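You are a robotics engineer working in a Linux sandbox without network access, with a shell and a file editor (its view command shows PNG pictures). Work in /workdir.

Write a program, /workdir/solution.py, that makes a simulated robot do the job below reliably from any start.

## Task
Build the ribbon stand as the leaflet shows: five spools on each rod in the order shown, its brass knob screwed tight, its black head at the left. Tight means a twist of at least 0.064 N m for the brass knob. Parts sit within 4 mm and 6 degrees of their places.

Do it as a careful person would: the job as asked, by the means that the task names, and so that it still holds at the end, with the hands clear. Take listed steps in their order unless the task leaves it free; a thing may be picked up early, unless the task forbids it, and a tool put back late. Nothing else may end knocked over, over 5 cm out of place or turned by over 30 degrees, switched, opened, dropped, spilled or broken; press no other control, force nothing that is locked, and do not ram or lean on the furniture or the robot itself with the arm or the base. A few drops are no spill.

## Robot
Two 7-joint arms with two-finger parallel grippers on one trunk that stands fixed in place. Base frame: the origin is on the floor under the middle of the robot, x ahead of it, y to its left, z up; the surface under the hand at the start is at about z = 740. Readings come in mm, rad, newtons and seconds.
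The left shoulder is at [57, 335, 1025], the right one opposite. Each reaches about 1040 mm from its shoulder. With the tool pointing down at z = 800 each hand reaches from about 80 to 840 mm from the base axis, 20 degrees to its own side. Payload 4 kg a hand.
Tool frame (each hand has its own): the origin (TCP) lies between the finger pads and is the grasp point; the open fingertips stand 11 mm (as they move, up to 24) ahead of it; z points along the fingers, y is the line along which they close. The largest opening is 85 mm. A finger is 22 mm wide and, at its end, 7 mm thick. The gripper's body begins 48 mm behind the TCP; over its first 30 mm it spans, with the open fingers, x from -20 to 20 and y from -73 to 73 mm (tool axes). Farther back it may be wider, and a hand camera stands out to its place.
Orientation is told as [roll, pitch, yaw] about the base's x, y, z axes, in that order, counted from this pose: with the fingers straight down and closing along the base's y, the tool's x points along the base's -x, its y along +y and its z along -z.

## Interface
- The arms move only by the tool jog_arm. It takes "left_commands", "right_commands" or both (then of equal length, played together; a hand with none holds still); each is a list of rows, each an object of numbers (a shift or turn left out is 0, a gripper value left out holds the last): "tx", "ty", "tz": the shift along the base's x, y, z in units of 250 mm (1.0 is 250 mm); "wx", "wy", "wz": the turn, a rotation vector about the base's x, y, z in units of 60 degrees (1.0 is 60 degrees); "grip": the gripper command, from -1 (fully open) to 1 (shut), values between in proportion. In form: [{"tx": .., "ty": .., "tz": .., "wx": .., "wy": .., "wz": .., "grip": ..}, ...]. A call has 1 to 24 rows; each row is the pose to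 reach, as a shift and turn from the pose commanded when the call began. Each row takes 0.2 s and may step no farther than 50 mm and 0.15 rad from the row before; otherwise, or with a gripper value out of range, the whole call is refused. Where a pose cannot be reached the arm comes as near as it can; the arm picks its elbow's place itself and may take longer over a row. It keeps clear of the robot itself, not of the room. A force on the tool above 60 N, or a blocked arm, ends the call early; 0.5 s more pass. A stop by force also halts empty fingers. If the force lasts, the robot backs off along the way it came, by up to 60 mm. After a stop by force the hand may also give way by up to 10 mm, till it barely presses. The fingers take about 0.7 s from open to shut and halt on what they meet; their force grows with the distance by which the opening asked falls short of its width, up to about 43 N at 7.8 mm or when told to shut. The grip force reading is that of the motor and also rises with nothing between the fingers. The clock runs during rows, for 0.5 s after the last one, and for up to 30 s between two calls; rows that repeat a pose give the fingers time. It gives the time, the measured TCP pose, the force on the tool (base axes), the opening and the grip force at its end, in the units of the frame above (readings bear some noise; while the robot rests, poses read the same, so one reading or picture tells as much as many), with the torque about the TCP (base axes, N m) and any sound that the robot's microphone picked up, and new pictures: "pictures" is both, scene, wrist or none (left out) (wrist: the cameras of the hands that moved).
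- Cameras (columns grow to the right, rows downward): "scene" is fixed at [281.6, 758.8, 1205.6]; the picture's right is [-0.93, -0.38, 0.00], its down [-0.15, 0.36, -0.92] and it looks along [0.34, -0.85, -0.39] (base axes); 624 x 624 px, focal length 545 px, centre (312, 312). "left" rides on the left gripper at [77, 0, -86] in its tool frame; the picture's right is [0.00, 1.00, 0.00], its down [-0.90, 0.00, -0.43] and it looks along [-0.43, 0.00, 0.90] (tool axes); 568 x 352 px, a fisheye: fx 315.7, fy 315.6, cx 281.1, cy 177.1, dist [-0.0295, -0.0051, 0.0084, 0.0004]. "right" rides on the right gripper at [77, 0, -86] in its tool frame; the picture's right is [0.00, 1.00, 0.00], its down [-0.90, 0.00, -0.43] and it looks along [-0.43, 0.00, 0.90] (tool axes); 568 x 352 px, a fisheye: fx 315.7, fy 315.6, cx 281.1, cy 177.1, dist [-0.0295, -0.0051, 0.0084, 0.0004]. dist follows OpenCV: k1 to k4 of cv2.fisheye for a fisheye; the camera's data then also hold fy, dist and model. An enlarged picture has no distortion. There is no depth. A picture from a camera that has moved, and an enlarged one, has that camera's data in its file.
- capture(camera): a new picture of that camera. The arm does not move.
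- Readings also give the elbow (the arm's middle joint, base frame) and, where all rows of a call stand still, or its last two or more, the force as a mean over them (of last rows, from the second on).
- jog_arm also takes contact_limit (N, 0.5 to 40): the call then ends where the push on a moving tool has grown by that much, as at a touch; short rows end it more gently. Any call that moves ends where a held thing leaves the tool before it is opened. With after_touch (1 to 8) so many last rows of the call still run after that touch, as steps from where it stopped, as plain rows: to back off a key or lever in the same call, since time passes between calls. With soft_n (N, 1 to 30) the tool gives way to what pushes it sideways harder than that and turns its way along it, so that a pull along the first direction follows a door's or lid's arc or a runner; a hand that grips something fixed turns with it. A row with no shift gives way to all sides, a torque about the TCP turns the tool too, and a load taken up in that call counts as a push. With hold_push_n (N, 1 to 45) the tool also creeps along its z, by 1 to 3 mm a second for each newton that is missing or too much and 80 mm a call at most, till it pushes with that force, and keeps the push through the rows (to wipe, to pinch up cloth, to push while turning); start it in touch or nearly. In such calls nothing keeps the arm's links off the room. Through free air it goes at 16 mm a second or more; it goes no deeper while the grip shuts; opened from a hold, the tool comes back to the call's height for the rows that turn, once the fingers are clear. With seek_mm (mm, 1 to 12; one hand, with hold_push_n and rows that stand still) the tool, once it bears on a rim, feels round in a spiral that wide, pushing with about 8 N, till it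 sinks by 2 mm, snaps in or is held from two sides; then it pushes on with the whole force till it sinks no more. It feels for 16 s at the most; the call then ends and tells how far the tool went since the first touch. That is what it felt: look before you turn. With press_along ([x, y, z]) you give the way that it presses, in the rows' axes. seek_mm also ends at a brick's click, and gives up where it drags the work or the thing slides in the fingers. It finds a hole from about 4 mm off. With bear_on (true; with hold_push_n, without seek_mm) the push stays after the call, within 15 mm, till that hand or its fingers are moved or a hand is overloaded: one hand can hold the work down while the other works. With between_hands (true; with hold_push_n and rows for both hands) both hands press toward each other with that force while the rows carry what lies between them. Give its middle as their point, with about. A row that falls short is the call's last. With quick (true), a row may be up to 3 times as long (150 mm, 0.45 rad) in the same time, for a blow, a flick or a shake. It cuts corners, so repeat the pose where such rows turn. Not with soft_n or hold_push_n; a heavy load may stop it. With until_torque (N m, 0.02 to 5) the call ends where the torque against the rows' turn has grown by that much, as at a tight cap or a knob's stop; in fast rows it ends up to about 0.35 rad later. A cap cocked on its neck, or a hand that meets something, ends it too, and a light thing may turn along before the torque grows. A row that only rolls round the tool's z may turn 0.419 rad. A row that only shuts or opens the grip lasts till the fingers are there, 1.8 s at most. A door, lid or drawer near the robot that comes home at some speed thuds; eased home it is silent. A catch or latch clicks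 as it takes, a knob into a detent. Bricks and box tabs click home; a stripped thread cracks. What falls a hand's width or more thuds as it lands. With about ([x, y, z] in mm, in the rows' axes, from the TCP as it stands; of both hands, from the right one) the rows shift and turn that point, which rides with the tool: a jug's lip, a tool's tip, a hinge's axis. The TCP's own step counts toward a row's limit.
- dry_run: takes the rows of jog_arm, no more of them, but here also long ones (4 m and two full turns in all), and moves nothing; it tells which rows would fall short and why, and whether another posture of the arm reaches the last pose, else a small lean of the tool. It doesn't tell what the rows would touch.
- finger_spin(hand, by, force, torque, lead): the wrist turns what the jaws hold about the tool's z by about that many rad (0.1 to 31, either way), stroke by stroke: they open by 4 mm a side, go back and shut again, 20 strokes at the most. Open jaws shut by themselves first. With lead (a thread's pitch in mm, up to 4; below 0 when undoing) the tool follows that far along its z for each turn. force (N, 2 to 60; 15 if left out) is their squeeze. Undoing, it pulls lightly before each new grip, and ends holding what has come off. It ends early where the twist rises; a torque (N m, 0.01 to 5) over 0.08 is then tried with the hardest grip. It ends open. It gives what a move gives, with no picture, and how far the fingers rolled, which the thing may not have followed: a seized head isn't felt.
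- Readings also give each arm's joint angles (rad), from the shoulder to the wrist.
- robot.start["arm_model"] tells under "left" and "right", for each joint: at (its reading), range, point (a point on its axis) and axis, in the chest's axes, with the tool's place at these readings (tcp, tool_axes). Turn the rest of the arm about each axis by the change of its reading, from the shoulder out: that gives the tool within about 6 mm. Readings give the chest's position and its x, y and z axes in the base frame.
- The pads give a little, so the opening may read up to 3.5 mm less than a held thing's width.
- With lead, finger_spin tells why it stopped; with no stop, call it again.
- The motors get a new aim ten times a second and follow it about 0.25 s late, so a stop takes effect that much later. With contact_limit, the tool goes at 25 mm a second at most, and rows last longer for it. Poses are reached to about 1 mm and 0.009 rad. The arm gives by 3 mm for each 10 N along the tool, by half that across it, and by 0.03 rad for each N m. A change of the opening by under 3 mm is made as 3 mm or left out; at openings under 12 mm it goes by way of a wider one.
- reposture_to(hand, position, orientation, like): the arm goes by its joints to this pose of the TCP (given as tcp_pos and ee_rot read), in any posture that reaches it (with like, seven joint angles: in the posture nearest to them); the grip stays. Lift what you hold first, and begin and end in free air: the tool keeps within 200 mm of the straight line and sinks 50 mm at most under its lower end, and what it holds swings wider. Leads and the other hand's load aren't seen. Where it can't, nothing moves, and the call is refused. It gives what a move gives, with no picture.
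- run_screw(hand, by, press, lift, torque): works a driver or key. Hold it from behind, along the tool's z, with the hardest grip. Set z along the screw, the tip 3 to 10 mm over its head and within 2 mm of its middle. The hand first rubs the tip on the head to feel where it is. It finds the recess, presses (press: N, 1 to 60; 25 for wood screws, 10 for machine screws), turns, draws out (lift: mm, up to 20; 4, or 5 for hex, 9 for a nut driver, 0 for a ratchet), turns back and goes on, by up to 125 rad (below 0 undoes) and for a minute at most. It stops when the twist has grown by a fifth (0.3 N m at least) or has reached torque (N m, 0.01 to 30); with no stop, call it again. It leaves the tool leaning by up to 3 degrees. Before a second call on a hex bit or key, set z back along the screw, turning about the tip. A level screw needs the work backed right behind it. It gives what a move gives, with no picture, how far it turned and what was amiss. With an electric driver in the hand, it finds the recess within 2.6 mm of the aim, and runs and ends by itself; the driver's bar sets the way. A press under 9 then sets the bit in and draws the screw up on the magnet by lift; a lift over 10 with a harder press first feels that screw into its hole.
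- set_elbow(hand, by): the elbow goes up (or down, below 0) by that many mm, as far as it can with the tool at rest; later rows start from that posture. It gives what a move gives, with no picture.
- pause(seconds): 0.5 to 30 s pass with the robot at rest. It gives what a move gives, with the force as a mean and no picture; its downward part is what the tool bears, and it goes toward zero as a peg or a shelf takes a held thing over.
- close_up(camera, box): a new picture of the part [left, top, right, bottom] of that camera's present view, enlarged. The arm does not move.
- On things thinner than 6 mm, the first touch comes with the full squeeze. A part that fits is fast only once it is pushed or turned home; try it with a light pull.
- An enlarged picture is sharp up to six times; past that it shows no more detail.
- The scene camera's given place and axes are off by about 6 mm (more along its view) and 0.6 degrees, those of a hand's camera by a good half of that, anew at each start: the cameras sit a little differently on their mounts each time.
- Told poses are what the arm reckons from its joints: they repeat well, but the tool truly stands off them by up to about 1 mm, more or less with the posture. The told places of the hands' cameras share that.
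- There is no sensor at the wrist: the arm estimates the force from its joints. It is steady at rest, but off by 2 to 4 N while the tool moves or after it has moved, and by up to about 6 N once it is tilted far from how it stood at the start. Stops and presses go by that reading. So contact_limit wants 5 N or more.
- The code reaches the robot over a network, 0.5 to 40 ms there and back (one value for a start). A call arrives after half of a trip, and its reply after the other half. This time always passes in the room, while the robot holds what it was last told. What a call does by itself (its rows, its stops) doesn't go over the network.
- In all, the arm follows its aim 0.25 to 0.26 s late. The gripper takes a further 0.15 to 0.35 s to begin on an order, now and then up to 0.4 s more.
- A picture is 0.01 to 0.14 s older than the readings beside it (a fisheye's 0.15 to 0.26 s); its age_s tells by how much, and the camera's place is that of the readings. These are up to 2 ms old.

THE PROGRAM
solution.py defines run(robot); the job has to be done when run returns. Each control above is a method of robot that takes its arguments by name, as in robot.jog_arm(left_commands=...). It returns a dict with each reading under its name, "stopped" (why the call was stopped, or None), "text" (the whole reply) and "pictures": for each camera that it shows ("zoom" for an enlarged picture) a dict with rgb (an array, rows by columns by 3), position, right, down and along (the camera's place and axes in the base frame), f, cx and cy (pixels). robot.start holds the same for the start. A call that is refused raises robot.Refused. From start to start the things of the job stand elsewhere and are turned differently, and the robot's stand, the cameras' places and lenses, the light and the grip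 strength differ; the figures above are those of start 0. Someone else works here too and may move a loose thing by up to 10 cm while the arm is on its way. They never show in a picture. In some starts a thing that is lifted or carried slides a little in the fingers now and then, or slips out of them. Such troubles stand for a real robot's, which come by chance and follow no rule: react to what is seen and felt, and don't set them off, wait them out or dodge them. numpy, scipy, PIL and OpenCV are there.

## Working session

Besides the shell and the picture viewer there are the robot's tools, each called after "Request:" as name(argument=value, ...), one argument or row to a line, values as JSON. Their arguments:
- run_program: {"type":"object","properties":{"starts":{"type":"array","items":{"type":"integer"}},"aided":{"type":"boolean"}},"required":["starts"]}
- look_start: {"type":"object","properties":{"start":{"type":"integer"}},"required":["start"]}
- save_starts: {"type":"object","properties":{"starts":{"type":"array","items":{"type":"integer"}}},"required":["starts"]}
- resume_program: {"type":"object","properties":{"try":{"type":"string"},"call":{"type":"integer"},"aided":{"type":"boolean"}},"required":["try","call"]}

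Start 0 reads:
clock: 0.0
left_tcp_pos: [489.7, 235.6, 1038.5]
left_ee_rot: [0.0, 0.0, 0.0]
left_ft_force: [0.0, 0.0, 0.0]
left_wrist_torque: [0.0, 0.0, 0.0]
left_width: 85.1
left_gripper_force: 0.1
left_joint angles: [-0.499, 0.611, -1.248, 1.461, 0.578, 1.48, 2.398]
left_elbow: [262.8, 452.1, 1372.9]
right_tcp_pos: [526.2, -135.0, 1005.8]
right_ee_rot: [-0.002, 0.0, 0.0]
right_ft_force: [0.0, 0.0, 0.0]
right_wrist_torque: [0.0, 0.0, 0.0]
right_width: 85.1
right_gripper_force: 0.1
right_joint angles: [0.042, 0.576, -0.623, 1.311, 0.333, 1.358, 2.484]
right_elbow: [285.8, -326.9, 1380.0]
chest position: [-0.1, 0.1, 1024.8]
chest axes: [[1.0, -0.0002, 0.0], [0.0002, 1.0, 0.0], [0.0, 0.0, 1.0]]
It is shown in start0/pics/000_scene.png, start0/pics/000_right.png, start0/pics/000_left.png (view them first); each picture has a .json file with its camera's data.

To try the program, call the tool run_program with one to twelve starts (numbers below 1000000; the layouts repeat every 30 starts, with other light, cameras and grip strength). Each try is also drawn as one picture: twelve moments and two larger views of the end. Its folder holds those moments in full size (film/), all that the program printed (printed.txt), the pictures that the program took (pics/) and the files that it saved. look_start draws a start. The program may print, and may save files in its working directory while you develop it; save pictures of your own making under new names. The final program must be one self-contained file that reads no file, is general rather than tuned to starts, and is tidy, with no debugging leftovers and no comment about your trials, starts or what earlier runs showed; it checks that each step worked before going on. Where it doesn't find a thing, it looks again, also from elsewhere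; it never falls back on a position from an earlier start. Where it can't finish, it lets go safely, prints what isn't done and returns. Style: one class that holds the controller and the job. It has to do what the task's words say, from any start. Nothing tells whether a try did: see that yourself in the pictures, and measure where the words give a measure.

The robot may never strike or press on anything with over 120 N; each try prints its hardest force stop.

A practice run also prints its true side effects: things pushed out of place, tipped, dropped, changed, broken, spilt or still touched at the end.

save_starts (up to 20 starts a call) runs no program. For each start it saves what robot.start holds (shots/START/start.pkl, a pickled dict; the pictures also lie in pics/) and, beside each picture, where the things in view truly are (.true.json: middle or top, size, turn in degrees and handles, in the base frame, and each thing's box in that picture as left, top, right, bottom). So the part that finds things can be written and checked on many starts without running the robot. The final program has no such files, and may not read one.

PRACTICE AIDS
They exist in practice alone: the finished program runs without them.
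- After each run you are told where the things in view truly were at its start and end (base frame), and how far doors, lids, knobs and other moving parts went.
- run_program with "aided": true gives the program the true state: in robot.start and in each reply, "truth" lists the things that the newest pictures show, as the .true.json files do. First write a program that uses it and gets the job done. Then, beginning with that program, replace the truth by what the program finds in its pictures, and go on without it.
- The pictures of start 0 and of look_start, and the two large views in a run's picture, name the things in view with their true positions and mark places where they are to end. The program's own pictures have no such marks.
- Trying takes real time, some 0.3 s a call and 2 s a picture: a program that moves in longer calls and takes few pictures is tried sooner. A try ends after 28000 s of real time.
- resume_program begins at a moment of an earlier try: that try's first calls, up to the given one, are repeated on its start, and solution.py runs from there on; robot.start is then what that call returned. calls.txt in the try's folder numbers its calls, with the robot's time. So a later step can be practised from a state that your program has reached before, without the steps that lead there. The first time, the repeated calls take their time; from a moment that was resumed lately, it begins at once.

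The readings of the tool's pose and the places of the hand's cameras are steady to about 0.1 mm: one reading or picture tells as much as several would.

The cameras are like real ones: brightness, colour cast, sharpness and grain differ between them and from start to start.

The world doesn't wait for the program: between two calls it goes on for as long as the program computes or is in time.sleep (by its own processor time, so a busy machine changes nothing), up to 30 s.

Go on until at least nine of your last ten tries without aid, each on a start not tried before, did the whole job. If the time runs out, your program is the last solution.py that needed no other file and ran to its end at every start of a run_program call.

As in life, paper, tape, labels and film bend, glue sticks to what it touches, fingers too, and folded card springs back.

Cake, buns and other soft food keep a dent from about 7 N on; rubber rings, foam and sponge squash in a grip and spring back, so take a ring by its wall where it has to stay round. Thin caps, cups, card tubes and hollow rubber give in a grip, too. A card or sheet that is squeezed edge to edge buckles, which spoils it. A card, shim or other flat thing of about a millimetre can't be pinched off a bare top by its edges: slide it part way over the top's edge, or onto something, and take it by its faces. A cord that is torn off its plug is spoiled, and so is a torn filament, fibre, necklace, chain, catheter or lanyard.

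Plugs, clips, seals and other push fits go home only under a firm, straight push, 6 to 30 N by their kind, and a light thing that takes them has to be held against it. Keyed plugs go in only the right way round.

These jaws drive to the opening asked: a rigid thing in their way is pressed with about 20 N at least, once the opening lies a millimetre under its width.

```bash
cd /workdir; ls -laR . | head -50; cat start0/pics/*.json; nproc; free -g; python3 -V; pip list 2>/dev/null
```

```text
.:
total 16
drwxr-xr-x  4 agent agent 4096 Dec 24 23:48 .
drwxr-xr-x 22 root  root  4096 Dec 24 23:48 ..
drwxr-xr-x  2 agent agent 4096 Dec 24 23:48 pics
drwxr-xr-x  3 agent agent 4096 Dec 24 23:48 start0

./pics:
total 8
drwxr-xr-x 2 agent agent 4096 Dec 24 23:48 .
drwxr-xr-x 4 agent agent 4096 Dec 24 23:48 ..

./start0:
total 12
drwxr-xr-x 3 agent agent 4096 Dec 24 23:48 .
drwxr-xr-x 4 agent agent 4096 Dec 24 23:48 ..
drwxr-xr-x 2 agent agent 4096 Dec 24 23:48 pics

./start0/pics:
total 1220
drwxr-xr-x 2 agent agent   4096 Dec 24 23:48 .
drwxr-xr-x 3 agent agent   4096 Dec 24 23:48 ..
-rw-r--r-- 1 agent agent    271 Jan  1  1970 000_left.json
-rw-r--r-- 1 agent agent 300856 Jan  1  1970 000_left.png
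-rw-r--r-- 1 agent agent    272 Jan  1  1970 000_right.json
-rw-r--r-- 1 agent agent 320280 Jan  1  1970 000_right.png
-rw-r--r-- 1 agent agent    195 Jan  1  1970 000_scene.json
-rw-r--r-- 1 agent agent 601840 Jan  1  1970 000_scene.png
{"position": [412.6, 235.2, 1124.1], "right": [-0.0009, 1.0, -0.0001], "down": [0.9025, 0.0008, 0.4308], "along": [0.4308, 0.0003, -0.9025], "f": 315.7, "cx": 281.1, "cy": 177.1, "fy": 315.6, "dist": [-0.0295, -0.0051, 0.0084, 0.0004], "model": "fisheye", "age_s": 0.212}{"position": [448.9, -134.6, 1091.3], "right": [0.0002, 1.0, -0.0024], "down": [0.9025, 0.0008, 0.4308], "along": [0.4308, -0.0023, -0.9025], "f": 315.7, "cx": 281.1, "cy": 177.1, "fy": 315.6, "dist": [-0.0295, -0.0051, 0.0084, 0.0004], "model": "fisheye", "age_s": 0.174}{"position": [281.6, 758.8, 1205.6], "right": [-0.927, -0.375, 0.0], "down": [-0.1472, 0.3638, -0.9198], "along": [0.3449, -0.8527, -0.3924], "f": 545.4, "cx": 312.0, "cy": 312.0, "age_s": 0.025}2
               total        used        free      shared  buff/cache   available
Mem:               3           0           3           0           0           3
Swap:              0           0           0
Python 3.13.15
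```

View /workdir/start0/pics/000_scene.png

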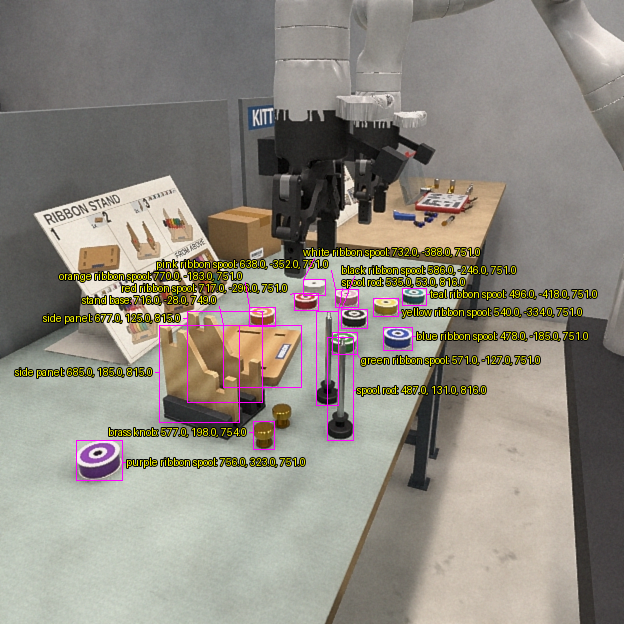

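View /workdir/start0/pics/000_right.png

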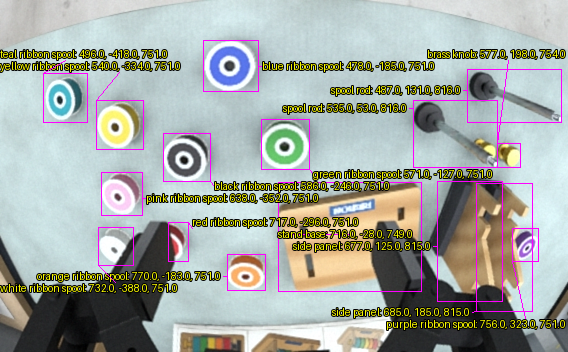

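View /workdir/start0/pics/000_left.png

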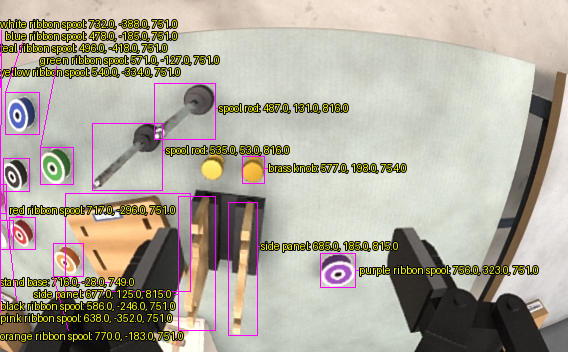

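Request:
save_starts(
  starts=[0,1,2,3,4,5,6,7,8,9,10,11,12,13,14,15,16,17,18,19],
)

```text
shots/0: start.pkl, pics/000_scene.true.json, pics/000_right.true.json, pics/000_left.true.json
shots/1: start.pkl, pics/000_scene.true.json, pics/000_right.true.json, pics/000_left.true.json
shots/2: start.pkl, pics/000_scene.true.json, pics/000_right.true.json, pics/000_left.true.json
shots/3: start.pkl, pics/000_scene.true.json, pics/000_right.true.json, pics/000_left.true.json
shots/4: start.pkl, pics/000_scene.true.json, pics/000_right.true.json, pics/000_left.true.json
shots/5: start.pkl, pics/000_scene.true.json, pics/000_right.true.json, pics/000_left.true.json
shots/6: start.pkl, pics/000_scene.true.json, pics/000_right.true.json, pics/000_left.true.json
shots/7: start.pkl, pics/000_scene.true.json, pics/000_right.true.json, pics/000_left.true.json
shots/8: start.pkl, pics/000_scene.true.json, pics/000_right.true.json, pics/000_left.true.json
shots/9: start.pkl, pics/000_scene.true.json, pics/000_right.true.json, pics/000_left.true.json
shots/10: start.pkl, pics/000_scene.true.json, pics/000_right.true.json, pics/000_left.true.json
shots/11: start.pkl, pics/000_scene.true.json, pics/000_right.true.json, pics/000_left.true.json
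shots/12: start.pkl, pics/000_scene.true.json, pics/000_right.true.json, pics/000_left.true.json
shots/13: start.pkl, pics/000_scene.true.json, pics/000_right.true.json, pics/000_left.true.json
shots/14: start.pkl, pics/000_scene.true.json, pics/000_right.true.json, pics/000_left.true.json
shots/15: start.pkl, pics/000_scene.true.json, pics/000_right.true.json, pics/000_left.true.json
shots/16: start.pkl, pics/000_scene.true.json, pics/000_right.true.json, pics/000_left.true.json
shots/17: start.pkl, pics/000_scene.true.json, pics/000_right.true.json, pics/000_left.true.json
shots/18: start.pkl, pics/000_scene.true.json, pics/000_right.true.json, pics/000_left.true.json
shots/19: start.pkl, pics/000_scene.true.json, pics/000_right.true.json, pics/000_left.true.json
```

Request:
look_start(
  start=1,
)

```text
clock: 0.0
left_tcp_pos: [467.8, 276.8, 1084.3]
left_ee_rot: [0.0, 0.0, 0.0]
left_ft_force: [0.0, 0.0, 0.0]
left_wrist_torque: [0.0, 0.0, 0.0]
left_width: 85.1
left_gripper_force: 0.0
left_joint angles: [-0.471, 0.346, -0.855, 1.44, 0.258, 1.473, 2.761]
left_elbow: [179.2, 399.0, 1422.0]
right_tcp_pos: [450.6, -92.6, 1075.9]
right_ee_rot: [0.0, -0.002, 0.0]
right_ft_force: [0.0, 0.0, 0.0]
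right_wrist_torque: [0.0, 0.0, 0.0]
right_width: 85.1
right_gripper_force: 0.0
right_joint angles: [0.278, 0.382, -0.408, 1.319, 0.15, 1.468, 2.466]
right_elbow: [210.0, -292.9, 1416.0]
chest position: [0.1, -0.0, 1024.9]
chest axes: [[1.0, -0.0002, 0.0], [0.0002, 1.0, 0.0], [0.0, 0.0, 1.0]]
pictures: runs/002_start1/pics/000_scene.png, runs/002_start1/pics/000_right.png, runs/002_start1/pics/000_left.png
```

```bash
cd /workdir; ls -R shots/0 runs; for c in scene right left; do echo $c; python3 -c "
import json
d=json.load(open('shots/0/pics/000_$c.true.json'))
print(type(d))
for t in (d if isinstance(d,list) else d.items()): print(t)
"; done; python3 -c "
import pickle
d=pickle.load(open('shots/0/start.pkl','rb'))
for k,v in d.items():
    if k!='pictures': print(k, v)
print({k:list(v) for k,v in d['pictures'].items()})
import cv2, scipy, numpy
print(cv2.__version__, scipy.__version__, numpy.__version__)
"
```

```text
runs:
002_start1

runs/002_start1:
pics

runs/002_start1/pics:
000_left.json
000_left.png
000_right.json
000_right.png
000_scene.json
000_scene.png

shots/0:
pics
start.pkl

shots/0/pics:
000_left.json
000_left.png
000_left.true.json
000_right.json
000_right.png
000_right.true.json
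000_scene.json
000_scene.png
000_scene.true.json
scene
<class 'dict'>
('time_s', 0.0)
('things', [{'name': 'stand base', 'centre': [716.0, -28.0, 749.0], 'size': [190.0, 150.0, 18.0], 'yaw': -80.0, 'tilt': 0, 'foot_top_z': [740.0, 758.0], 'box': [223, 325, 301, 387]}, {'name': 'side panel', 'centre': [685.0, 185.0, 815.0], 'size': [9.0, 128.0, 139.0], 'yaw': -97.0, 'tilt': 0, 'foot_top_z': [746.0, 885.0], 'box': [159, 325, 239, 422]}, {'name': 'side panel', 'centre': [677.0, 125.0, 815.0], 'size': [9.0, 128.0, 139.0], 'yaw': -97.0, 'tilt': 0, 'foot_top_z': [746.0, 885.0], 'box': [187, 311, 262, 402]}, {'name': 'spool rod', 'centre': [535.0, 53.0, 816.0], 'size': [38.0, 38.0, 152.0], 'yaw': -79.0, 'tilt': 0, 'foot_top_z': [740.0, 892.0], 'box': [316, 311, 338, 405]}, {'name': 'red ribbon spool', 'centre': [717.0, -296.0, 751.0], 'size': [54.0, 54.0, 22.0], 'yaw': 94.0, 'tilt': 0, 'foot_top_z': [740.0, 762.0], 'box': [294, 293, 318, 310]}, {'name': 'orange ribbon spool', 'centre': [770.0, -183.0, 751.0], 'size': [54.0, 54.0, 22.0], 'yaw': -104.0, 'tilt': 0, 'foot_top_z': [740.0, 762.0], 'box': [249, 307, 275, 326]}, {'name': 'yellow ribbon spool', 'centre': [540.0, -334.0, 751.0], 'size': [54.0, 54.0, 22.0], 'yaw': -88.0, 'tilt': 0, 'foot_top_z': [740.0, 762.0], 'box': [373, 298, 398, 316]}, {'name': 'green ribbon spool', 'centre': [571.0, -127.0, 751.0], 'size': [54.0, 54.0, 22.0], 'yaw': -73.0, 'tilt': 0, 'foot_top_z': [740.0, 762.0], 'box': [332, 332, 357, 354]}, {'name': 'teal ribbon spool', 'centre': [496.0, -418.0, 751.0], 'size': [54.0, 54.0, 22.0], 'yaw': 79.0, 'tilt': 0, 'foot_top_z': [740.0, 762.0], 'box': [402, 288, 426, 305]}, {'name': 'spool rod', 'centre': [487.0, 131.0, 816.0], 'size': [38.0, 38.0, 152.0], 'yaw': -101.0, 'tilt': 0, 'foot_top_z': [740.0, 892.0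], 'box': [327, 337, 353, 440]}, {'name': 'black ribbon spool', 'centre': [586.0, -246.0, 751.0], 'size': [54.0, 54.0, 22.0], 'yaw': -65.0, 'tilt': 0, 'foot_top_z': [740.0, 762.0], 'box': [341, 309, 367, 328]}, {'name': 'blue ribbon spool', 'centre': [478.0, -185.0, 751.0], 'size': [54.0, 54.0, 22.0], 'yaw': -131.0, 'tilt': 0, 'foot_top_z': [740.0, 762.0], 'box': [383, 327, 412, 350]}, {'name': 'purple ribbon spool', 'centre': [756.0, 323.0, 751.0], 'size': [54.0, 54.0, 22.0], 'yaw': -103.0, 'tilt': 0, 'foot_top_z': [740.0, 762.0], 'box': [76, 440, 122, 480]}, {'name': 'pink ribbon spool', 'centre': [638.0, -352.0, 751.0], 'size': [54.0, 54.0, 22.0], 'yaw': 89.0, 'tilt': 0, 'foot_top_z': [740.0, 762.0], 'box': [335, 289, 358, 307]}, {'name': 'white ribbon spool', 'centre': [732.0, -388.0, 751.0], 'size': [54.0, 54.0, 22.0], 'yaw': -37.0, 'tilt': 0, 'foot_top_z': [740.0, 762.0], 'box': [303, 279, 325, 295]}, {'name': 'brass knob', 'centre': [577.0, 198.0, 754.0], 'size': [28.0, 28.0, 28.0], 'yaw': 92.0, 'tilt': 0, 'foot_top_z': [740.0, 768.0], 'box': [253, 421, 274, 449]}])
right
<class 'dict'>
('time_s', 0.0)
('things', [{'name': 'stand base', 'centre': [716.0, -28.0, 749.0], 'size': [190.0, 150.0, 18.0], 'yaw': -80.0, 'tilt': 0, 'foot_top_z': [740.0, 758.0], 'box': [278, 182, 421, 291]}, {'name': 'side panel', 'centre': [685.0, 185.0, 815.0], 'size': [9.0, 128.0, 139.0], 'yaw': -97.0, 'tilt': 0, 'foot_top_z': [746.0, 885.0], 'box': [476, 183, 532, 311]}, {'name': 'side panel', 'centre': [677.0, 125.0, 815.0], 'size': [9.0, 128.0, 139.0], 'yaw': -97.0, 'tilt': 0, 'foot_top_z': [746.0, 885.0], 'box': [437, 181, 502, 301]}, {'name': 'spool rod', 'centre': [535.0, 53.0, 816.0], 'size': [38.0, 38.0, 152.0], 'yaw': -79.0, 'tilt': 0, 'foot_top_z': [740.0, 892.0], 'box': [413,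 100, 497, 167]}, {'name': 'red ribbon spool', 'centre': [717.0, -296.0, 751.0], 'size': [54.0, 54.0, 22.0], 'yaw': 94.0, 'tilt': 0, 'foot_top_z': [740.0, 762.0], 'box': [168, 222, 188, 261]}, {'name': 'orange ribbon spool', 'centre': [770.0, -183.0, 751.0], 'size': [54.0, 54.0, 22.0], 'yaw': -104.0, 'tilt': 0, 'foot_top_z': [740.0, 762.0], 'box': [227, 254, 265, 290]}, {'name': 'yellow ribbon spool', 'centre': [540.0, -334.0, 751.0], 'size': [54.0, 54.0, 22.0], 'yaw': -88.0, 'tilt': 0, 'foot_top_z': [740.0, 762.0], 'box': [96, 100, 143, 149]}, {'name': 'green ribbon spool', 'centre': [571.0, -127.0, 751.0], 'size': [54.0, 54.0, 22.0], 'yaw': -73.0, 'tilt': 0, 'foot_top_z': [740.0, 762.0], 'box': [261, 119, 309, 169]}, {'name': 'teal ribbon spool', 'centre': [496.0, -418.0, 751.0], 'size': [54.0, 54.0, 22.0], 'yaw': 79.0, 'tilt': 0, 'foot_top_z': [740.0, 762.0], 'box': [43, 73, 87, 122]}, {'name': 'spool rod', 'centre': [487.0, 131.0, 816.0], 'size': [38.0, 38.0, 152.0], 'yaw': -101.0, 'tilt': 0, 'foot_top_z': [740.0, 892.0], 'box': [467, 69, 561, 122]}, {'name': 'black ribbon spool', 'centre': [586.0, -246.0, 751.0], 'size': [54.0, 54.0, 22.0], 'yaw': -65.0, 'tilt': 0, 'foot_top_z': [740.0, 762.0], 'box': [163, 133, 210, 181]}, {'name': 'blue ribbon spool', 'centre': [478.0, -185.0, 751.0], 'size': [54.0, 54.0, 22.0], 'yaw': -131.0, 'tilt': 0, 'foot_top_z': [740.0, 762.0], 'box': [203, 40, 258, 91]}, {'name': 'purple ribbon spool', 'centre': [756.0, 323.0, 751.0], 'size': [54.0, 54.0, 22.0], 'yaw': -103.0, 'tilt': 0, 'foot_top_z': [740.0, 762.0], 'box': [512, 228, 538, 261]}, {'name': 'pink ribbon spool', 'centre': [638.0, -352.0, 751.0], 'size': [54.0, 54.0, 22.0], 'yaw': 89.0, 'tilt': 0, 'foot_top_z': [740.0, 762.0], 'box': [101, 172, 142, 215]}, {'name': 'white ribbon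 spool', 'centre': [732.0, -388.0, 751.0], 'size': [54.0, 54.0, 22.0], 'yaw': -37.0, 'tilt': 0, 'foot_top_z': [740.0, 762.0], 'box': [98, 227, 133, 265]}, {'name': 'brass knob', 'centre': [577.0, 198.0, 754.0], 'size': [28.0, 28.0, 28.0], 'yaw': 92.0, 'tilt': 0, 'foot_top_z': [740.0, 768.0], 'box': [497, 143, 520, 167]}])
left
<class 'dict'>
('time_s', 0.0)
('things', [{'name': 'stand base', 'centre': [716.0, -28.0, 749.0], 'size': [190.0, 150.0, 18.0], 'yaw': -80.0, 'tilt': 0, 'foot_top_z': [740.0, 758.0], 'box': [65, 193, 190, 291]}, {'name': 'side panel', 'centre': [685.0, 185.0, 815.0], 'size': [9.0, 128.0, 139.0], 'yaw': -97.0, 'tilt': 0, 'foot_top_z': [746.0, 885.0], 'box': [228, 202, 257, 335]}, {'name': 'side panel', 'centre': [677.0, 125.0, 815.0], 'size': [9.0, 128.0, 139.0], 'yaw': -97.0, 'tilt': 0, 'foot_top_z': [746.0, 885.0], 'box': [178, 196, 215, 330]}, {'name': 'spool rod', 'centre': [535.0, 53.0, 816.0], 'size': [38.0, 38.0, 152.0], 'yaw': -79.0, 'tilt': 0, 'foot_top_z': [740.0, 892.0], 'box': [92, 123, 162, 190]}, {'name': 'red ribbon spool', 'centre': [717.0, -296.0, 751.0], 'size': [54.0, 54.0, 22.0], 'yaw': 94.0, 'tilt': 0, 'foot_top_z': [740.0, 762.0], 'box': [9, 217, 35, 249]}, {'name': 'orange ribbon spool', 'centre': [770.0, -183.0, 751.0], 'size': [54.0, 54.0, 22.0], 'yaw': -104.0, 'tilt': 0, 'foot_top_z': [740.0, 762.0], 'box': [53, 243, 83, 276]}, {'name': 'yellow ribbon spool', 'centre': [540.0, -334.0, 751.0], 'size': [54.0, 54.0, 22.0], 'yaw': -88.0, 'tilt': 0, 'foot_top_z': [740.0, 762.0], 'box': [-27, 136, -3, 168]}, {'name': 'green ribbon spool', 'centre': [571.0, -127.0, 751.0], 'size': [54.0, 54.0, 22.0], 'yaw': -73.0, 'tilt': 0, 'foot_top_z': [740.0, 762.0], 'box': [40, 147, 73, 184]}, {'name': 'teal ribbon spool', 'centre': [496.0,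 -418.0, 751.0], 'size': [54.0, 54.0, 22.0], 'yaw': 79.0, 'tilt': 0, 'foot_top_z': [740.0, 762.0], 'box': [-51, 118, -28, 150]}, {'name': 'spool rod', 'centre': [487.0, 131.0, 816.0], 'size': [38.0, 38.0, 152.0], 'yaw': -101.0, 'tilt': 0, 'foot_top_z': [740.0, 892.0], 'box': [154, 83, 215, 139]}, {'name': 'black ribbon spool', 'centre': [586.0, -246.0, 751.0], 'size': [54.0, 54.0, 22.0], 'yaw': -65.0, 'tilt': 0, 'foot_top_z': [740.0, 762.0], 'box': [3, 158, 29, 191]}, {'name': 'blue ribbon spool', 'centre': [478.0, -185.0, 751.0], 'size': [54.0, 54.0, 22.0], 'yaw': -131.0, 'tilt': 0, 'foot_top_z': [740.0, 762.0], 'box': [5, 92, 39, 134]}, {'name': 'purple ribbon spool', 'centre': [756.0, 323.0, 751.0], 'size': [54.0, 54.0, 22.0], 'yaw': -103.0, 'tilt': 0, 'foot_top_z': [740.0, 762.0], 'box': [320, 253, 355, 287]}, {'name': 'pink ribbon spool', 'centre': [638.0, -352.0, 751.0], 'size': [54.0, 54.0, 22.0], 'yaw': 89.0, 'tilt': 0, 'foot_top_z': [740.0, 762.0], 'box': [-17, 184, 6, 213]}, {'name': 'white ribbon spool', 'centre': [732.0, -388.0, 751.0], 'size': [54.0, 54.0, 22.0], 'yaw': -37.0, 'tilt': 0, 'foot_top_z': [740.0, 762.0], 'box': [-10, 220, 13, 249]}, {'name': 'brass knob', 'centre': [577.0, 198.0, 754.0], 'size': [28.0, 28.0, 28.0], 'yaw': 92.0, 'tilt': 0, 'foot_top_z': [740.0, 768.0], 'box': [242, 156, 264, 183]}])
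stopped None
text clock: 0.0
left_tcp_pos: [489.7, 235.6, 1038.5]
left_ee_rot: [0.0, 0.0, 0.0]
left_ft_force: [0.0, 0.0, 0.0]
left_wrist_torque: [0.0, 0.0, 0.0]
left_width: 85.1
left_gripper_force: 0.1
left_joint angles: [-0.499, 0.611, -1.248, 1.461, 0.578, 1.48, 2.398]
left_elbow: [262.8, 452.1, 1372.9]
right_tcp_pos: [526.2, -135.0, 1005.8]
right_ee_rot: [-0.002, 0.0, 0.0]
right_ft_force: [0.0, 0.0, 0.0]
right_wrist_torque: [0.0, 0.0, 0.0]
right_width: 85.1
right_gripper_force: 0.1
right_joint angles: [0.042, 0.576, -0.623, 1.311, 0.333, 1.358, 2.484]
right_elbow: [285.8, -326.9, 1380.0]
chest position: [-0.1, 0.1, 1024.8]
chest axes: [[1.0, -0.0002, 0.0], [0.0002, 1.0, 0.0], [0.0, 0.0, 1.0]]
clock 0.0
left_tcp_pos [489.7, 235.6, 1038.5]
left_ee_rot [0.0, 0.0, 0.0]
left_ft_force [0.0, 0.0, 0.0]
left_wrist_torque [0.0, 0.0, 0.0]
left_width 85.1
left_gripper_force 0.1
left_joint angles [-0.499, 0.611, -1.248, 1.461, 0.578, 1.48, 2.398]
left_elbow [262.8, 452.1, 1372.9]
right_tcp_pos [526.2, -135.0, 1005.8]
right_ee_rot [-0.002, 0.0, 0.0]
right_ft_force [0.0, 0.0, 0.0]
right_wrist_torque [0.0, 0.0, 0.0]
right_width 85.1
right_gripper_force 0.1
right_joint angles [0.042, 0.576, -0.623, 1.311, 0.333, 1.358, 2.484]
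right_elbow [285.8, -326.9, 1380.0]
chest position [-0.1, 0.1, 1024.8]
chest axes [[1.0, -0.0002, 0.0], [0.0002, 1.0, 0.0], [0.0, 0.0, 1.0]]
arm_model {'left': {'at': [-0.49969, 0.61052, -1.24861, 1.46084, 0.57823, 1.48004, 2.39773], 'range': [[-3.05433, 3.05433], [-2.19911, 2.19911], [-3.05433, 3.05433], [0.03491, 2.53073], [-3.05433, 3.05433], [-2.04204, 2.04204], [-3.05433, 3.05433]], 'point': [[60.0, 330.0, -128.4], [57.4, 334.7, 0.0], [160.2, 398.1, 172.4], [262.7, 451.8, 348.2], [412.2, 307.2, 332.8], [489.7, 235.7, 323.2], [489.7, 235.6, 155.8]], 'axis': [[0.0, 0.0, -1.0], [-0.4792, 0.8777, 0.0], [0.5032, 0.2747, 0.8194], [0.5304, 0.6504, -0.5438], [0.7334, -0.6738, -0.0905], [0.6766, 0.7364, 0.0007], [0.0005, 0.0004, -1.0]], 'slides': [False, False, False, False, False, False, False], 'tcp': [489.8, 235.7, 13.7], 'tool_axes': [[-1.0, -0.0008, -0.0005], [-0.0008, 1.0, 0.0004], [0.0005, 0.0004, -1.0]]}, 'right': {'at': [0.04241, 0.57596, -0.62238, 1.31074, 0.33301, 1.35804, 2.48413], 'range': [[-3.05433, 3.05433], [-2.19911, 2.19911], [-3.05433, 3.05433], [0.03491, 2.53073], [-3.05433, 3.05433], [-2.04204, 2.04204], [-3.05433, 3.05433]], 'point': [[60.0, -330.0, -128.4], [60.2, -335.4, 0.0], [175.0, -336.9, 176.4], [286.1, -327.0, 354.9], [444.1, -197.6, 312.8], [526.0, -134.2, 290.3], [526.0, -134.4, 122.9]], 'axis': [[0.0, 0.0, 1.0], [-0.0425, 0.9991, 0.0], [-0.5441, -0.0231, -0.8387], [-0.5229, 0.791, 0.3174], [-0.774, -0.5967, 0.212], [-0.6109, 0.7917, -0.0021], [-0.0007, 0.0021, 1.0]], 'slides': [False, False, False, False, False, False, False], 'tcp': [526.1, -134.7, -19.2], 'tool_axes': [[-1.0, 0.0001, -0.0007], [0.0001, 1.0, -0.0021], [0.0007, -0.0021, -1.0]]}}
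{'scene': ['position', 'right', 'down', 'along', 'f', 'cx', 'cy', 'age_s', 'rgb'], 'right': ['position', 'right', 'down', 'along', 'f', 'cx', 'cy', 'fy', 'dist', 'model', 'age_s', 'rgb'], 'left': ['position', 'right', 'down', 'along', 'f', 'cx', 'cy', 'fy', 'dist', 'model', 'age_s', 'rgb']}
4.12.0 1.16.1 2.3.5
```

View /workdir/runs/002_start1/pics/000_scene.png

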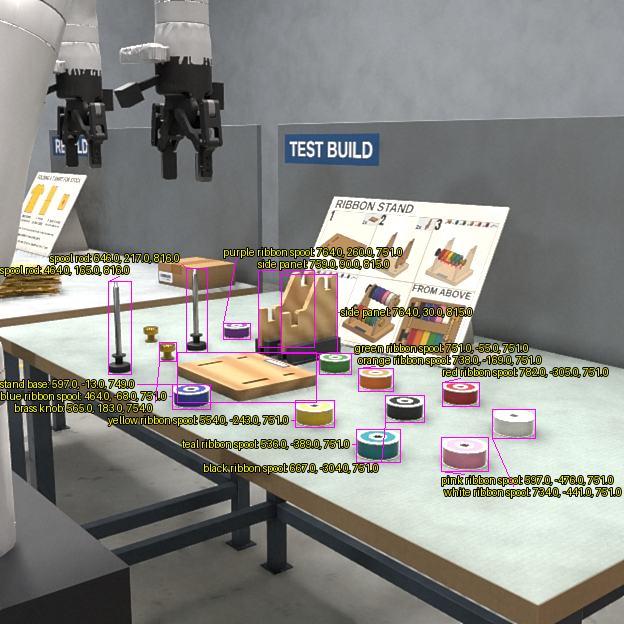

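```bash
cd /workdir; mkdir -p v; cat > mont.py <<'E'
import sys, cv2, numpy as np
def mont(files, cols, scale=1.0, out='v/m.png', labels=None):
    ims=[]
    for i,f in enumerate(files):
        im=cv2.imread(f) if isinstance(f,str) else f.copy()
        if scale!=1: im=cv2.resize(im,None,fx=scale,fy=scale,interpolation=cv2.INTER_AREA if scale<1 else cv2.INTER_CUBIC)
        if labels: cv2.putText(im,str(labels[i]),(4,16),0,0.5,(0,0,255),2)
        ims.append(im)
    h=max(i.shape[0] for i in ims); w=max(i.shape[1] for i in ims)
    rows=(len(ims)+cols-1)//cols
    M=np.zeros((rows*h,cols*w,3),np.uint8)
    for k,im in enumerate(ims):
        M[k//cols*h:k//cols*h+im.shape[0],k%cols*w:k%cols*w+im.shape[1]]=im
    cv2.imwrite(out,M)
if __name__=='__main__':
    import os
    mont(sys.argv[4:],int(sys.argv[2]),float(sys.argv[3]),sys.argv[1],[os.path.basename(f)[:-4] for f in sys.argv[4:]])
E
python3 -c "
from mont import *
mont(['shots/%d/pics/000_scene.png'%i for i in range(0,12)],4,0.75,'v/m.png',list(range(12)))
"
python3 -c "
import json,pickle
for s in range(20):
    d=pickle.load(open(f'shots/{s}/start.pkl','rb'))
    T={}
    for c in ['scene','left','right']:
        for t in json.load(open(f'shots/{s}/pics/000_{c}.true.json'))['things']:
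            T[(t['name'],tuple(t['centre']))]=t
    print(s,d['left_tcp_pos'],d['right_tcp_pos'],d['pictures']['scene']['position'],d['chest position'])
    print('   ','; '.join('%s %s y%d %s'%(k[0].split()[0]+k[0].split()[1][0],[int(x) for x in k[1]],t['yaw'],[int(x) for x in t['size']]) for k,t in sorted(T.items()) if 'ribbon' not in k[0]))
    print('   ','; '.join('%s %s'%(k[0].split()[0],[int(x) for x in k[1][:2]]) for k,t in sorted(T.items()) if 'ribbon' in k[0]), {tuple(t['size']) for k,t in T.items() if 'ribbon' in k[0]})
"
```

```text
0 [489.7, 235.6, 1038.5] [526.2, -135.0, 1005.8] [ 281.6  758.8 1205.6] [-0.1, 0.1, 1024.8]
    brassk [577, 198, 754] y92 [28, 28, 28]; sidep [677, 125, 815] y-97 [9, 128, 139]; sidep [685, 185, 815] y-97 [9, 128, 139]; spoolr [487, 131, 816] y-101 [38, 38, 152]; spoolr [535, 53, 816] y-79 [38, 38, 152]; standb [716, -28, 749] y-80 [190, 150, 18]
    black [586, -246]; blue [478, -185]; green [571, -127]; orange [770, -183]; pink [638, -352]; purple [756, 323]; red [717, -296]; teal [496, -418]; white [732, -388]; yellow [540, -334] {(54.0, 54.0, 22.0)}
1 [467.8, 276.8, 1084.3] [450.6, -92.6, 1075.9] [ -156.9 -1122.5  1121.1] [0.1, -0.0, 1024.9]
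    brassk [565, 183, 754] y122 [28, 28, 28]; sidep [759, 90, 815] y-85 [9, 128, 139]; sidep [764, 30, 815] y-85 [9, 128, 139]; spoolr [464, 165, 816] y-88 [38, 38, 152]; spoolr [646, 217, 816] y-30 [38, 38, 152]; standb [597, -13, 749] y89 [190, 150, 18]
    black [667, -304]; blue [464, -68]; green [751, -55]; orange [738, -169]; pink [597, -476]; purple [764, 260]; red [782, -305]; teal [536, -389]; white [734, -441]; yellow [554, -243] {(54.0, 54.0, 22.0)}
2 [525.2, 272.7, 988.2] [448.9, -102.4, 1051.5] [ 321.6 -916.6 1116.9] [-0.0, 0.1, 1024.9]
    brassk [604, 184, 754] y51 [28, 28, 28]; sidep [752, 270, 815] y-68 [9, 128, 139]; sidep [775, 215, 815] y-68 [9, 128, 139]; spoolr [458, 223, 816] y-134 [38, 38, 152]; spoolr [511, 153, 816] y-124 [38, 38, 152]; standb [705, 27, 749] y-65 [190, 150, 18]
    black [624, -252]; blue [513, -37]; green [631, -158]; orange [723, -181]; pink [640, -367]; purple [690, 371]; red [761, -277]; teal [549, -418]; white [858, -323]; yellow [497, -233] {(54.0, 54.0, 22.0)}
3 [523.0, 346.9, 1032.2] [535.0, -91.9, 1000.6] [ 285.  -860.5 1185.6] [-0.0, 0.0, 1024.9]
    brassk [545, 391, 754] y46 [28, 28, 28]; sidep [758, 114, 815] y-103 [9, 128, 139]; sidep [772, 173, 815] y-103 [9, 128, 139]; spoolr [537, 207, 816] y13 [38, 38, 152]; spoolr [612, 145, 816] y-34 [38, 38, 152]; standb [563, -20, 749] y60 [190, 150, 18]
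    black [655, -295]; blue [572, -252]; green [661, -195]; orange [744, -86]; pink [635, -419]; purple [712, 409]; red [769, -258]; teal [548, -389]; white [723, -413]; yellow [477, -279] {(54.0, 54.0, 22.0)}
4 [429.3, 333.5, 1085.1] [533.8, -99.7, 1008.3] [ 388.2  843.3 1124.6] [-0.0, -0.1, 1025.0]
    brassk [451, 375, 754] y-8 [28, 28, 28]; sidep [708, 208, 815] y-94 [9, 128, 139]; sidep [712, 268, 815] y-94 [9, 128, 139]; spoolr [513, 206, 816] y71 [38, 38, 152]; spoolr [588, 217, 816] y-67 [38, 38, 152]; standb [595, 8, 749] y148 [190, 150, 18]
    black [533, -260]; blue [418, -131]; green [572, -182]; orange [717, -201]; pink [554, -365]; purple [869, 243]; red [674, -309]; teal [474, -363]; white [673, -420]; yellow [403, -236] {(54.0, 54.0, 22.0)}
5 [473.1, 269.5, 1003.3] [455.6, -61.1, 1007.2] [  18.  1527.7 1190.2] [-0.1, -0.1, 1024.9]
    brassk [559, 371, 754] y-175 [28, 28, 28]; sidep [777, 251, 815] y-85 [9, 128, 139]; sidep [782, 191, 815] y-85 [9, 128, 139]; spoolr [458, 200, 816] y144 [38, 38, 152]; spoolr [665, 141, 816] y119 [38, 38, 152]; standb [630, -1, 749] y5 [190, 150, 18]
    black [625, -231]; blue [457, -55]; green [601, -143]; orange [754, -143]; pink [639, -344]; purple [714, 365]; red [739, -283]; teal [477, -401]; white [601, -473]; yellow [481, -251] {(54.0, 54.0, 22.0)}
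6 [462.6, 286.1, 1056.2] [517.2, -166.8, 1029.0] [ 105.9  711.8 1189.4] [-0.0, -0.1, 1024.7]
    brassk [485, 191, 754] y-120 [28, 28, 28]; sidep [723, 226, 815] y-89 [9, 128, 139]; sidep [725, 166, 815] y-89 [9, 128, 139]; spoolr [443, 132, 816] y-19 [38, 38, 152]; spoolr [470, 9, 816] y46 [38, 38, 152]; standb [646, 1, 749] y169 [190, 150, 18]
    black [682, -279]; blue [461, -105]; green [550, -167]; orange [668, -144]; pink [503, -372]; purple [693, 314]; red [756, -151]; teal [480, -281]; white [662, -403]; yellow [439, -190] {(54.0, 54.0, 22.0)}
7 [493.0, 367.4, 1015.5] [373.7, -42.0, 1079.1] [  76.1  824.9 1134.8] [0.0, 0.1, 1024.7]
    brassk [411, 441, 754] y-58 [28, 28, 28]; sidep [702, 174, 815] y-63 [9, 128, 139]; sidep [730, 121, 815] y-63 [9, 128, 139]; spoolr [433, 291, 816] y112 [38, 38, 152]; spoolr [500, 209, 816] y153 [38, 38, 152]; standb [487, 22, 749] y-93 [190, 150, 18]
    black [598, -303]; blue [468, -136]; green [571, -149]; orange [710, -120]; pink [498, -370]; purple [725, 325]; red [730, -230]; teal [403, -270]; white [749, -327]; yellow [494, -285] {(54.0, 54.0, 22.0)}
8 [479.5, 255.5, 1065.3] [442.9, -123.2, 1068.4] [ -30.4 1009.9 1209.9] [-0.0, -0.0, 1024.7]
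    brassk [563, 265, 754] y-169 [28, 28, 28]; sidep [739, 115, 815] y-83 [9, 128, 139]; sidep [746, 55, 815] y-83 [9, 128, 139]; spoolr [501, 79, 816] y121 [38, 38, 152]; spoolr [569, 137, 816] y89 [38, 38, 152]; standb [537, -83, 749] y76 [190, 150, 18]
    black [536, -390]; blue [469, -273]; green [593, -254]; orange [679, -278]; pink [582, -494]; purple [707, 211]; red [722, -404]; teal [472, -493]; white [808, -384]; yellow [414, -398] {(54.0, 54.0, 22.0)}
9 [515.3, 401.1, 1002.1] [455.2, -66.7, 1078.6] [ 436.1 -886.9 1291.7] [0.1, 0.0, 1024.9]
    brassk [401, 349, 754] y-145 [28, 28, 28]; sidep [582, 220, 815] y-76 [9, 128, 139]; sidep [596, 162, 815] y-76 [9, 128, 139]; spoolr [393, 236, 816] y-127 [38, 38, 152]; spoolr [435, 147, 816] y74 [38, 38, 152]; standb [532, 19, 749] y-6 [190, 150, 18]
    black [475, -277]; blue [452, -127]; green [536, -144]; orange [625, -184]; pink [522, -359]; purple [570, 417]; red [766, -334]; teal [382, -357]; white [623, -283]; yellow [367, -200] {(54.0, 54.0, 22.0)}
10 [424.1, 177.0, 1084.1] [512.2, -181.2, 986.8] [  357.8 -1020.   1176.2] [-0.3, -0.1, 1024.9]
    brassk [460, 298, 754] y111 [28, 28, 28]; sidep [736, -87, 815] y-101 [9, 128, 139]; sidep [748, -28, 815] y-101 [9, 128, 139]; spoolr [404, 90, 816] y-161 [38, 38, 152]; spoolr [563, 47, 816] y-165 [38, 38, 152]; standb [496, -118, 749] y-7 [190, 150, 18]
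    black [576, -415]; blue [431, -255]; green [590, -273]; orange [696, -283]; pink [536, -532]; purple [696, 146]; red [670, -420]; teal [423, -521]; white [744, -494]; yellow [491, -386] {(54.0, 54.0, 22.0)}
11 [510.1, 411.1, 1018.1] [451.0, -89.2, 1087.2] [ 267.7 -848.7 1255.5] [0.1, 0.1, 1025.0]
    brassk [608, 355, 754] y-166 [28, 28, 28]; sidep [707, 233, 815] y-79 [9, 128, 139]; sidep [718, 174, 815] y-79 [9, 128, 139]; spoolr [534, 242, 816] y6 [38, 38, 152]; spoolr [579, 159, 816] y-44 [38, 38, 152]; standb [603, 2, 749] y-4 [190, 150, 18]
    black [659, -253]; blue [604, -154]; green [724, -136]; orange [794, -43]; pink [663, -402]; purple [701, 354]; red [744, -278]; teal [455, -342]; white [826, -385]; yellow [540, -235] {(54.0, 54.0, 22.0)}
12 [532.2, 332.1, 995.2] [537.5, -81.5, 983.0] [ -17.5 1071.9 1309.5] [-0.0, 0.0, 1024.7]
    brassk [480, 304, 754] y7 [28, 28, 28]; sidep [633, 243, 815] y-81 [9, 128, 139]; sidep [642, 183, 815] y-81 [9, 128, 139]; spoolr [412, 248, 816] y-163 [38, 38, 152]; spoolr [428, 185, 816] y99 [38, 38, 152]; standb [570, 7, 749] y-157 [190, 150, 18]
    black [495, -283]; blue [400, -112]; green [594, -173]; orange [697, -196]; pink [549, -456]; purple [661, 363]; red [620, -270]; teal [415, -408]; white [745, -308]; yellow [405, -270] {(54.0, 54.0, 22.0)}
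13 [479.5, 256.3, 1059.4] [417.7, -192.2, 1086.6] [ 332.5  795.3 1177.5] [0.1, 0.1, 1024.8]
    brassk [530, 184, 754] y63 [28, 28, 28]; sidep [672, 185, 815] y-116 [9, 128, 139]; sidep [698, 239, 815] y-116 [9, 128, 139]; spoolr [563, 78, 816] y-55 [38, 38, 152]; spoolr [634, 44, 816] y118 [38, 38, 152]; standb [611, -96, 749] y-168 [190, 150, 18]
    black [619, -361]; blue [524, -250]; green [618, -239]; orange [715, -251]; pink [583, -467]; purple [711, 354]; red [780, -347]; teal [476, -500]; white [764, -462]; yellow [478, -398] {(54.0, 54.0, 22.0)}
14 [491.7, 389.1, 988.6] [531.9, -112.2, 983.0] [  157.1 -1158.5  1238.9] [0.2, -0.1, 1024.6]
    brassk [525, 350, 754] y71 [28, 28, 28]; sidep [736, 206, 815] y-93 [9, 128, 139]; sidep [740, 266, 815] y-93 [9, 128, 139]; spoolr [451, 148, 816] y-41 [38, 38, 152]; spoolr [465, 246, 816] y46 [38, 38, 152]; standb [684, 9, 749] y31 [190, 150, 18]
    black [659, -258]; blue [539, -152]; green [450, -46]; orange [743, -162]; pink [624, -379]; purple [634, 489]; red [656, -171]; teal [469, -300]; white [775, -246]; yellow [415, -133] {(54.0, 54.0, 22.0)}
15 [493.2, 229.1, 1042.9] [497.8, -217.0, 1014.5] [ 293.5  671.5 1249.7] [0.0, -0.0, 1024.7]
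    brassk [665, 140, 754] y-76 [28, 28, 28]; sidep [727, -11, 815] y-103 [9, 128, 139]; sidep [740, 48, 815] y-103 [9, 128, 139]; spoolr [431, 151, 816] y17 [38, 38, 152]; spoolr [445, 68, 816] y-146 [38, 38, 152]; standb [532, -95, 749] y1 [190, 150, 18]
    black [626, -357]; blue [498, -236]; green [624, -249]; orange [759, -152]; pink [593, -483]; purple [761, 183]; red [740, -319]; teal [511, -479]; white [782, -411]; yellow [483, -377] {(54.0, 54.0, 22.0)}
16 [507.7, 194.6, 1007.6] [511.7, -181.8, 1016.5] [ 205.7  778.7 1101.8] [0.1, 0.0, 1024.9]
    brassk [529, 203, 754] y103 [28, 28, 28]; sidep [716, 98, 815] y-118 [9, 128, 139]; sidep [744, 151, 815] y-118 [9, 128, 139]; spoolr [417, 88, 816] y-156 [38, 38, 152]; spoolr [581, 95, 816] y65 [38, 38, 152]; standb [672, -91, 749] y76 [190, 150, 18]
    black [621, -374]; blue [504, -158]; green [628, -252]; orange [748, -268]; pink [528, -493]; purple [628, 333]; red [736, -354]; teal [432, -410]; white [634, -468]; yellow [486, -312] {(54.0, 54.0, 22.0)}
17 [462.4, 285.7, 1034.6] [518.2, -163.4, 1030.8] [ 365.  1111.6 1318.6] [-0.1, 0.0, 1025.0]
    brassk [469, 277, 754] y-107 [28, 28, 28]; sidep [665, 80, 815] y-115 [9, 128, 139]; sidep [690, 135, 815] y-115 [9, 128, 139]; spoolr [522, 71, 816] y142 [38, 38, 152]; spoolr [534, 181, 816] y-172 [38, 38, 152]; standb [505, -78, 749] y16 [190, 150, 18]
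    black [599, -322]; blue [404, -264]; green [578, -223]; orange [709, -256]; pink [635, -497]; purple [812, 275]; red [693, -361]; teal [448, -445]; white [495, -352]; yellow [494, -236] {(54.0, 54.0, 22.0)}
18 [480.0, 255.1, 998.0] [419.6, -188.1, 1076.2] [  300.4 -1011.1  1091.6] [0.0, -0.1, 1024.7]
    brassk [600, 206, 754] y65 [28, 28, 28]; sidep [737, 53, 815] y-86 [9, 128, 139]; sidep [741, -7, 815] y-86 [9, 128, 139]; spoolr [505, 206, 816] y167 [38, 38, 152]; spoolr [537, 132, 816] y-72 [38, 38, 152]; standb [524, -115, 749] y22 [190, 150, 18]
    black [673, -308]; blue [449, -283]; green [583, -270]; orange [721, -194]; pink [543, -422]; purple [671, 275]; red [686, -390]; teal [540, -550]; white [800, -424]; yellow [456, -386] {(54.0, 54.0, 22.0)}
19 [485.9, 243.4, 1004.5] [523.2, -148.7, 1013.5] [ 120.8 -822.9 1262.4] [-0.1, 0.0, 1024.7]
    brassk [486, 300, 754] y156 [28, 28, 28]; sidep [727, 79, 815] y-113 [9, 128, 139]; sidep [751, 134, 815] y-113 [9, 128, 139]; spoolr [610, 77, 816] y-80 [38, 38, 152]; spoolr [632, 259, 816] y96 [38, 38, 152]; standb [704, -108, 749] y177 [190, 150, 18]
    black [773, -342]; blue [533, -290]; green [654, -272]; orange [786, -258]; pink [584, -451]; purple [753, 247]; red [880, -403]; teal [509, -540]; white [703, -499]; yellow [514, -396] {(54.0, 54.0, 22.0)}
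```

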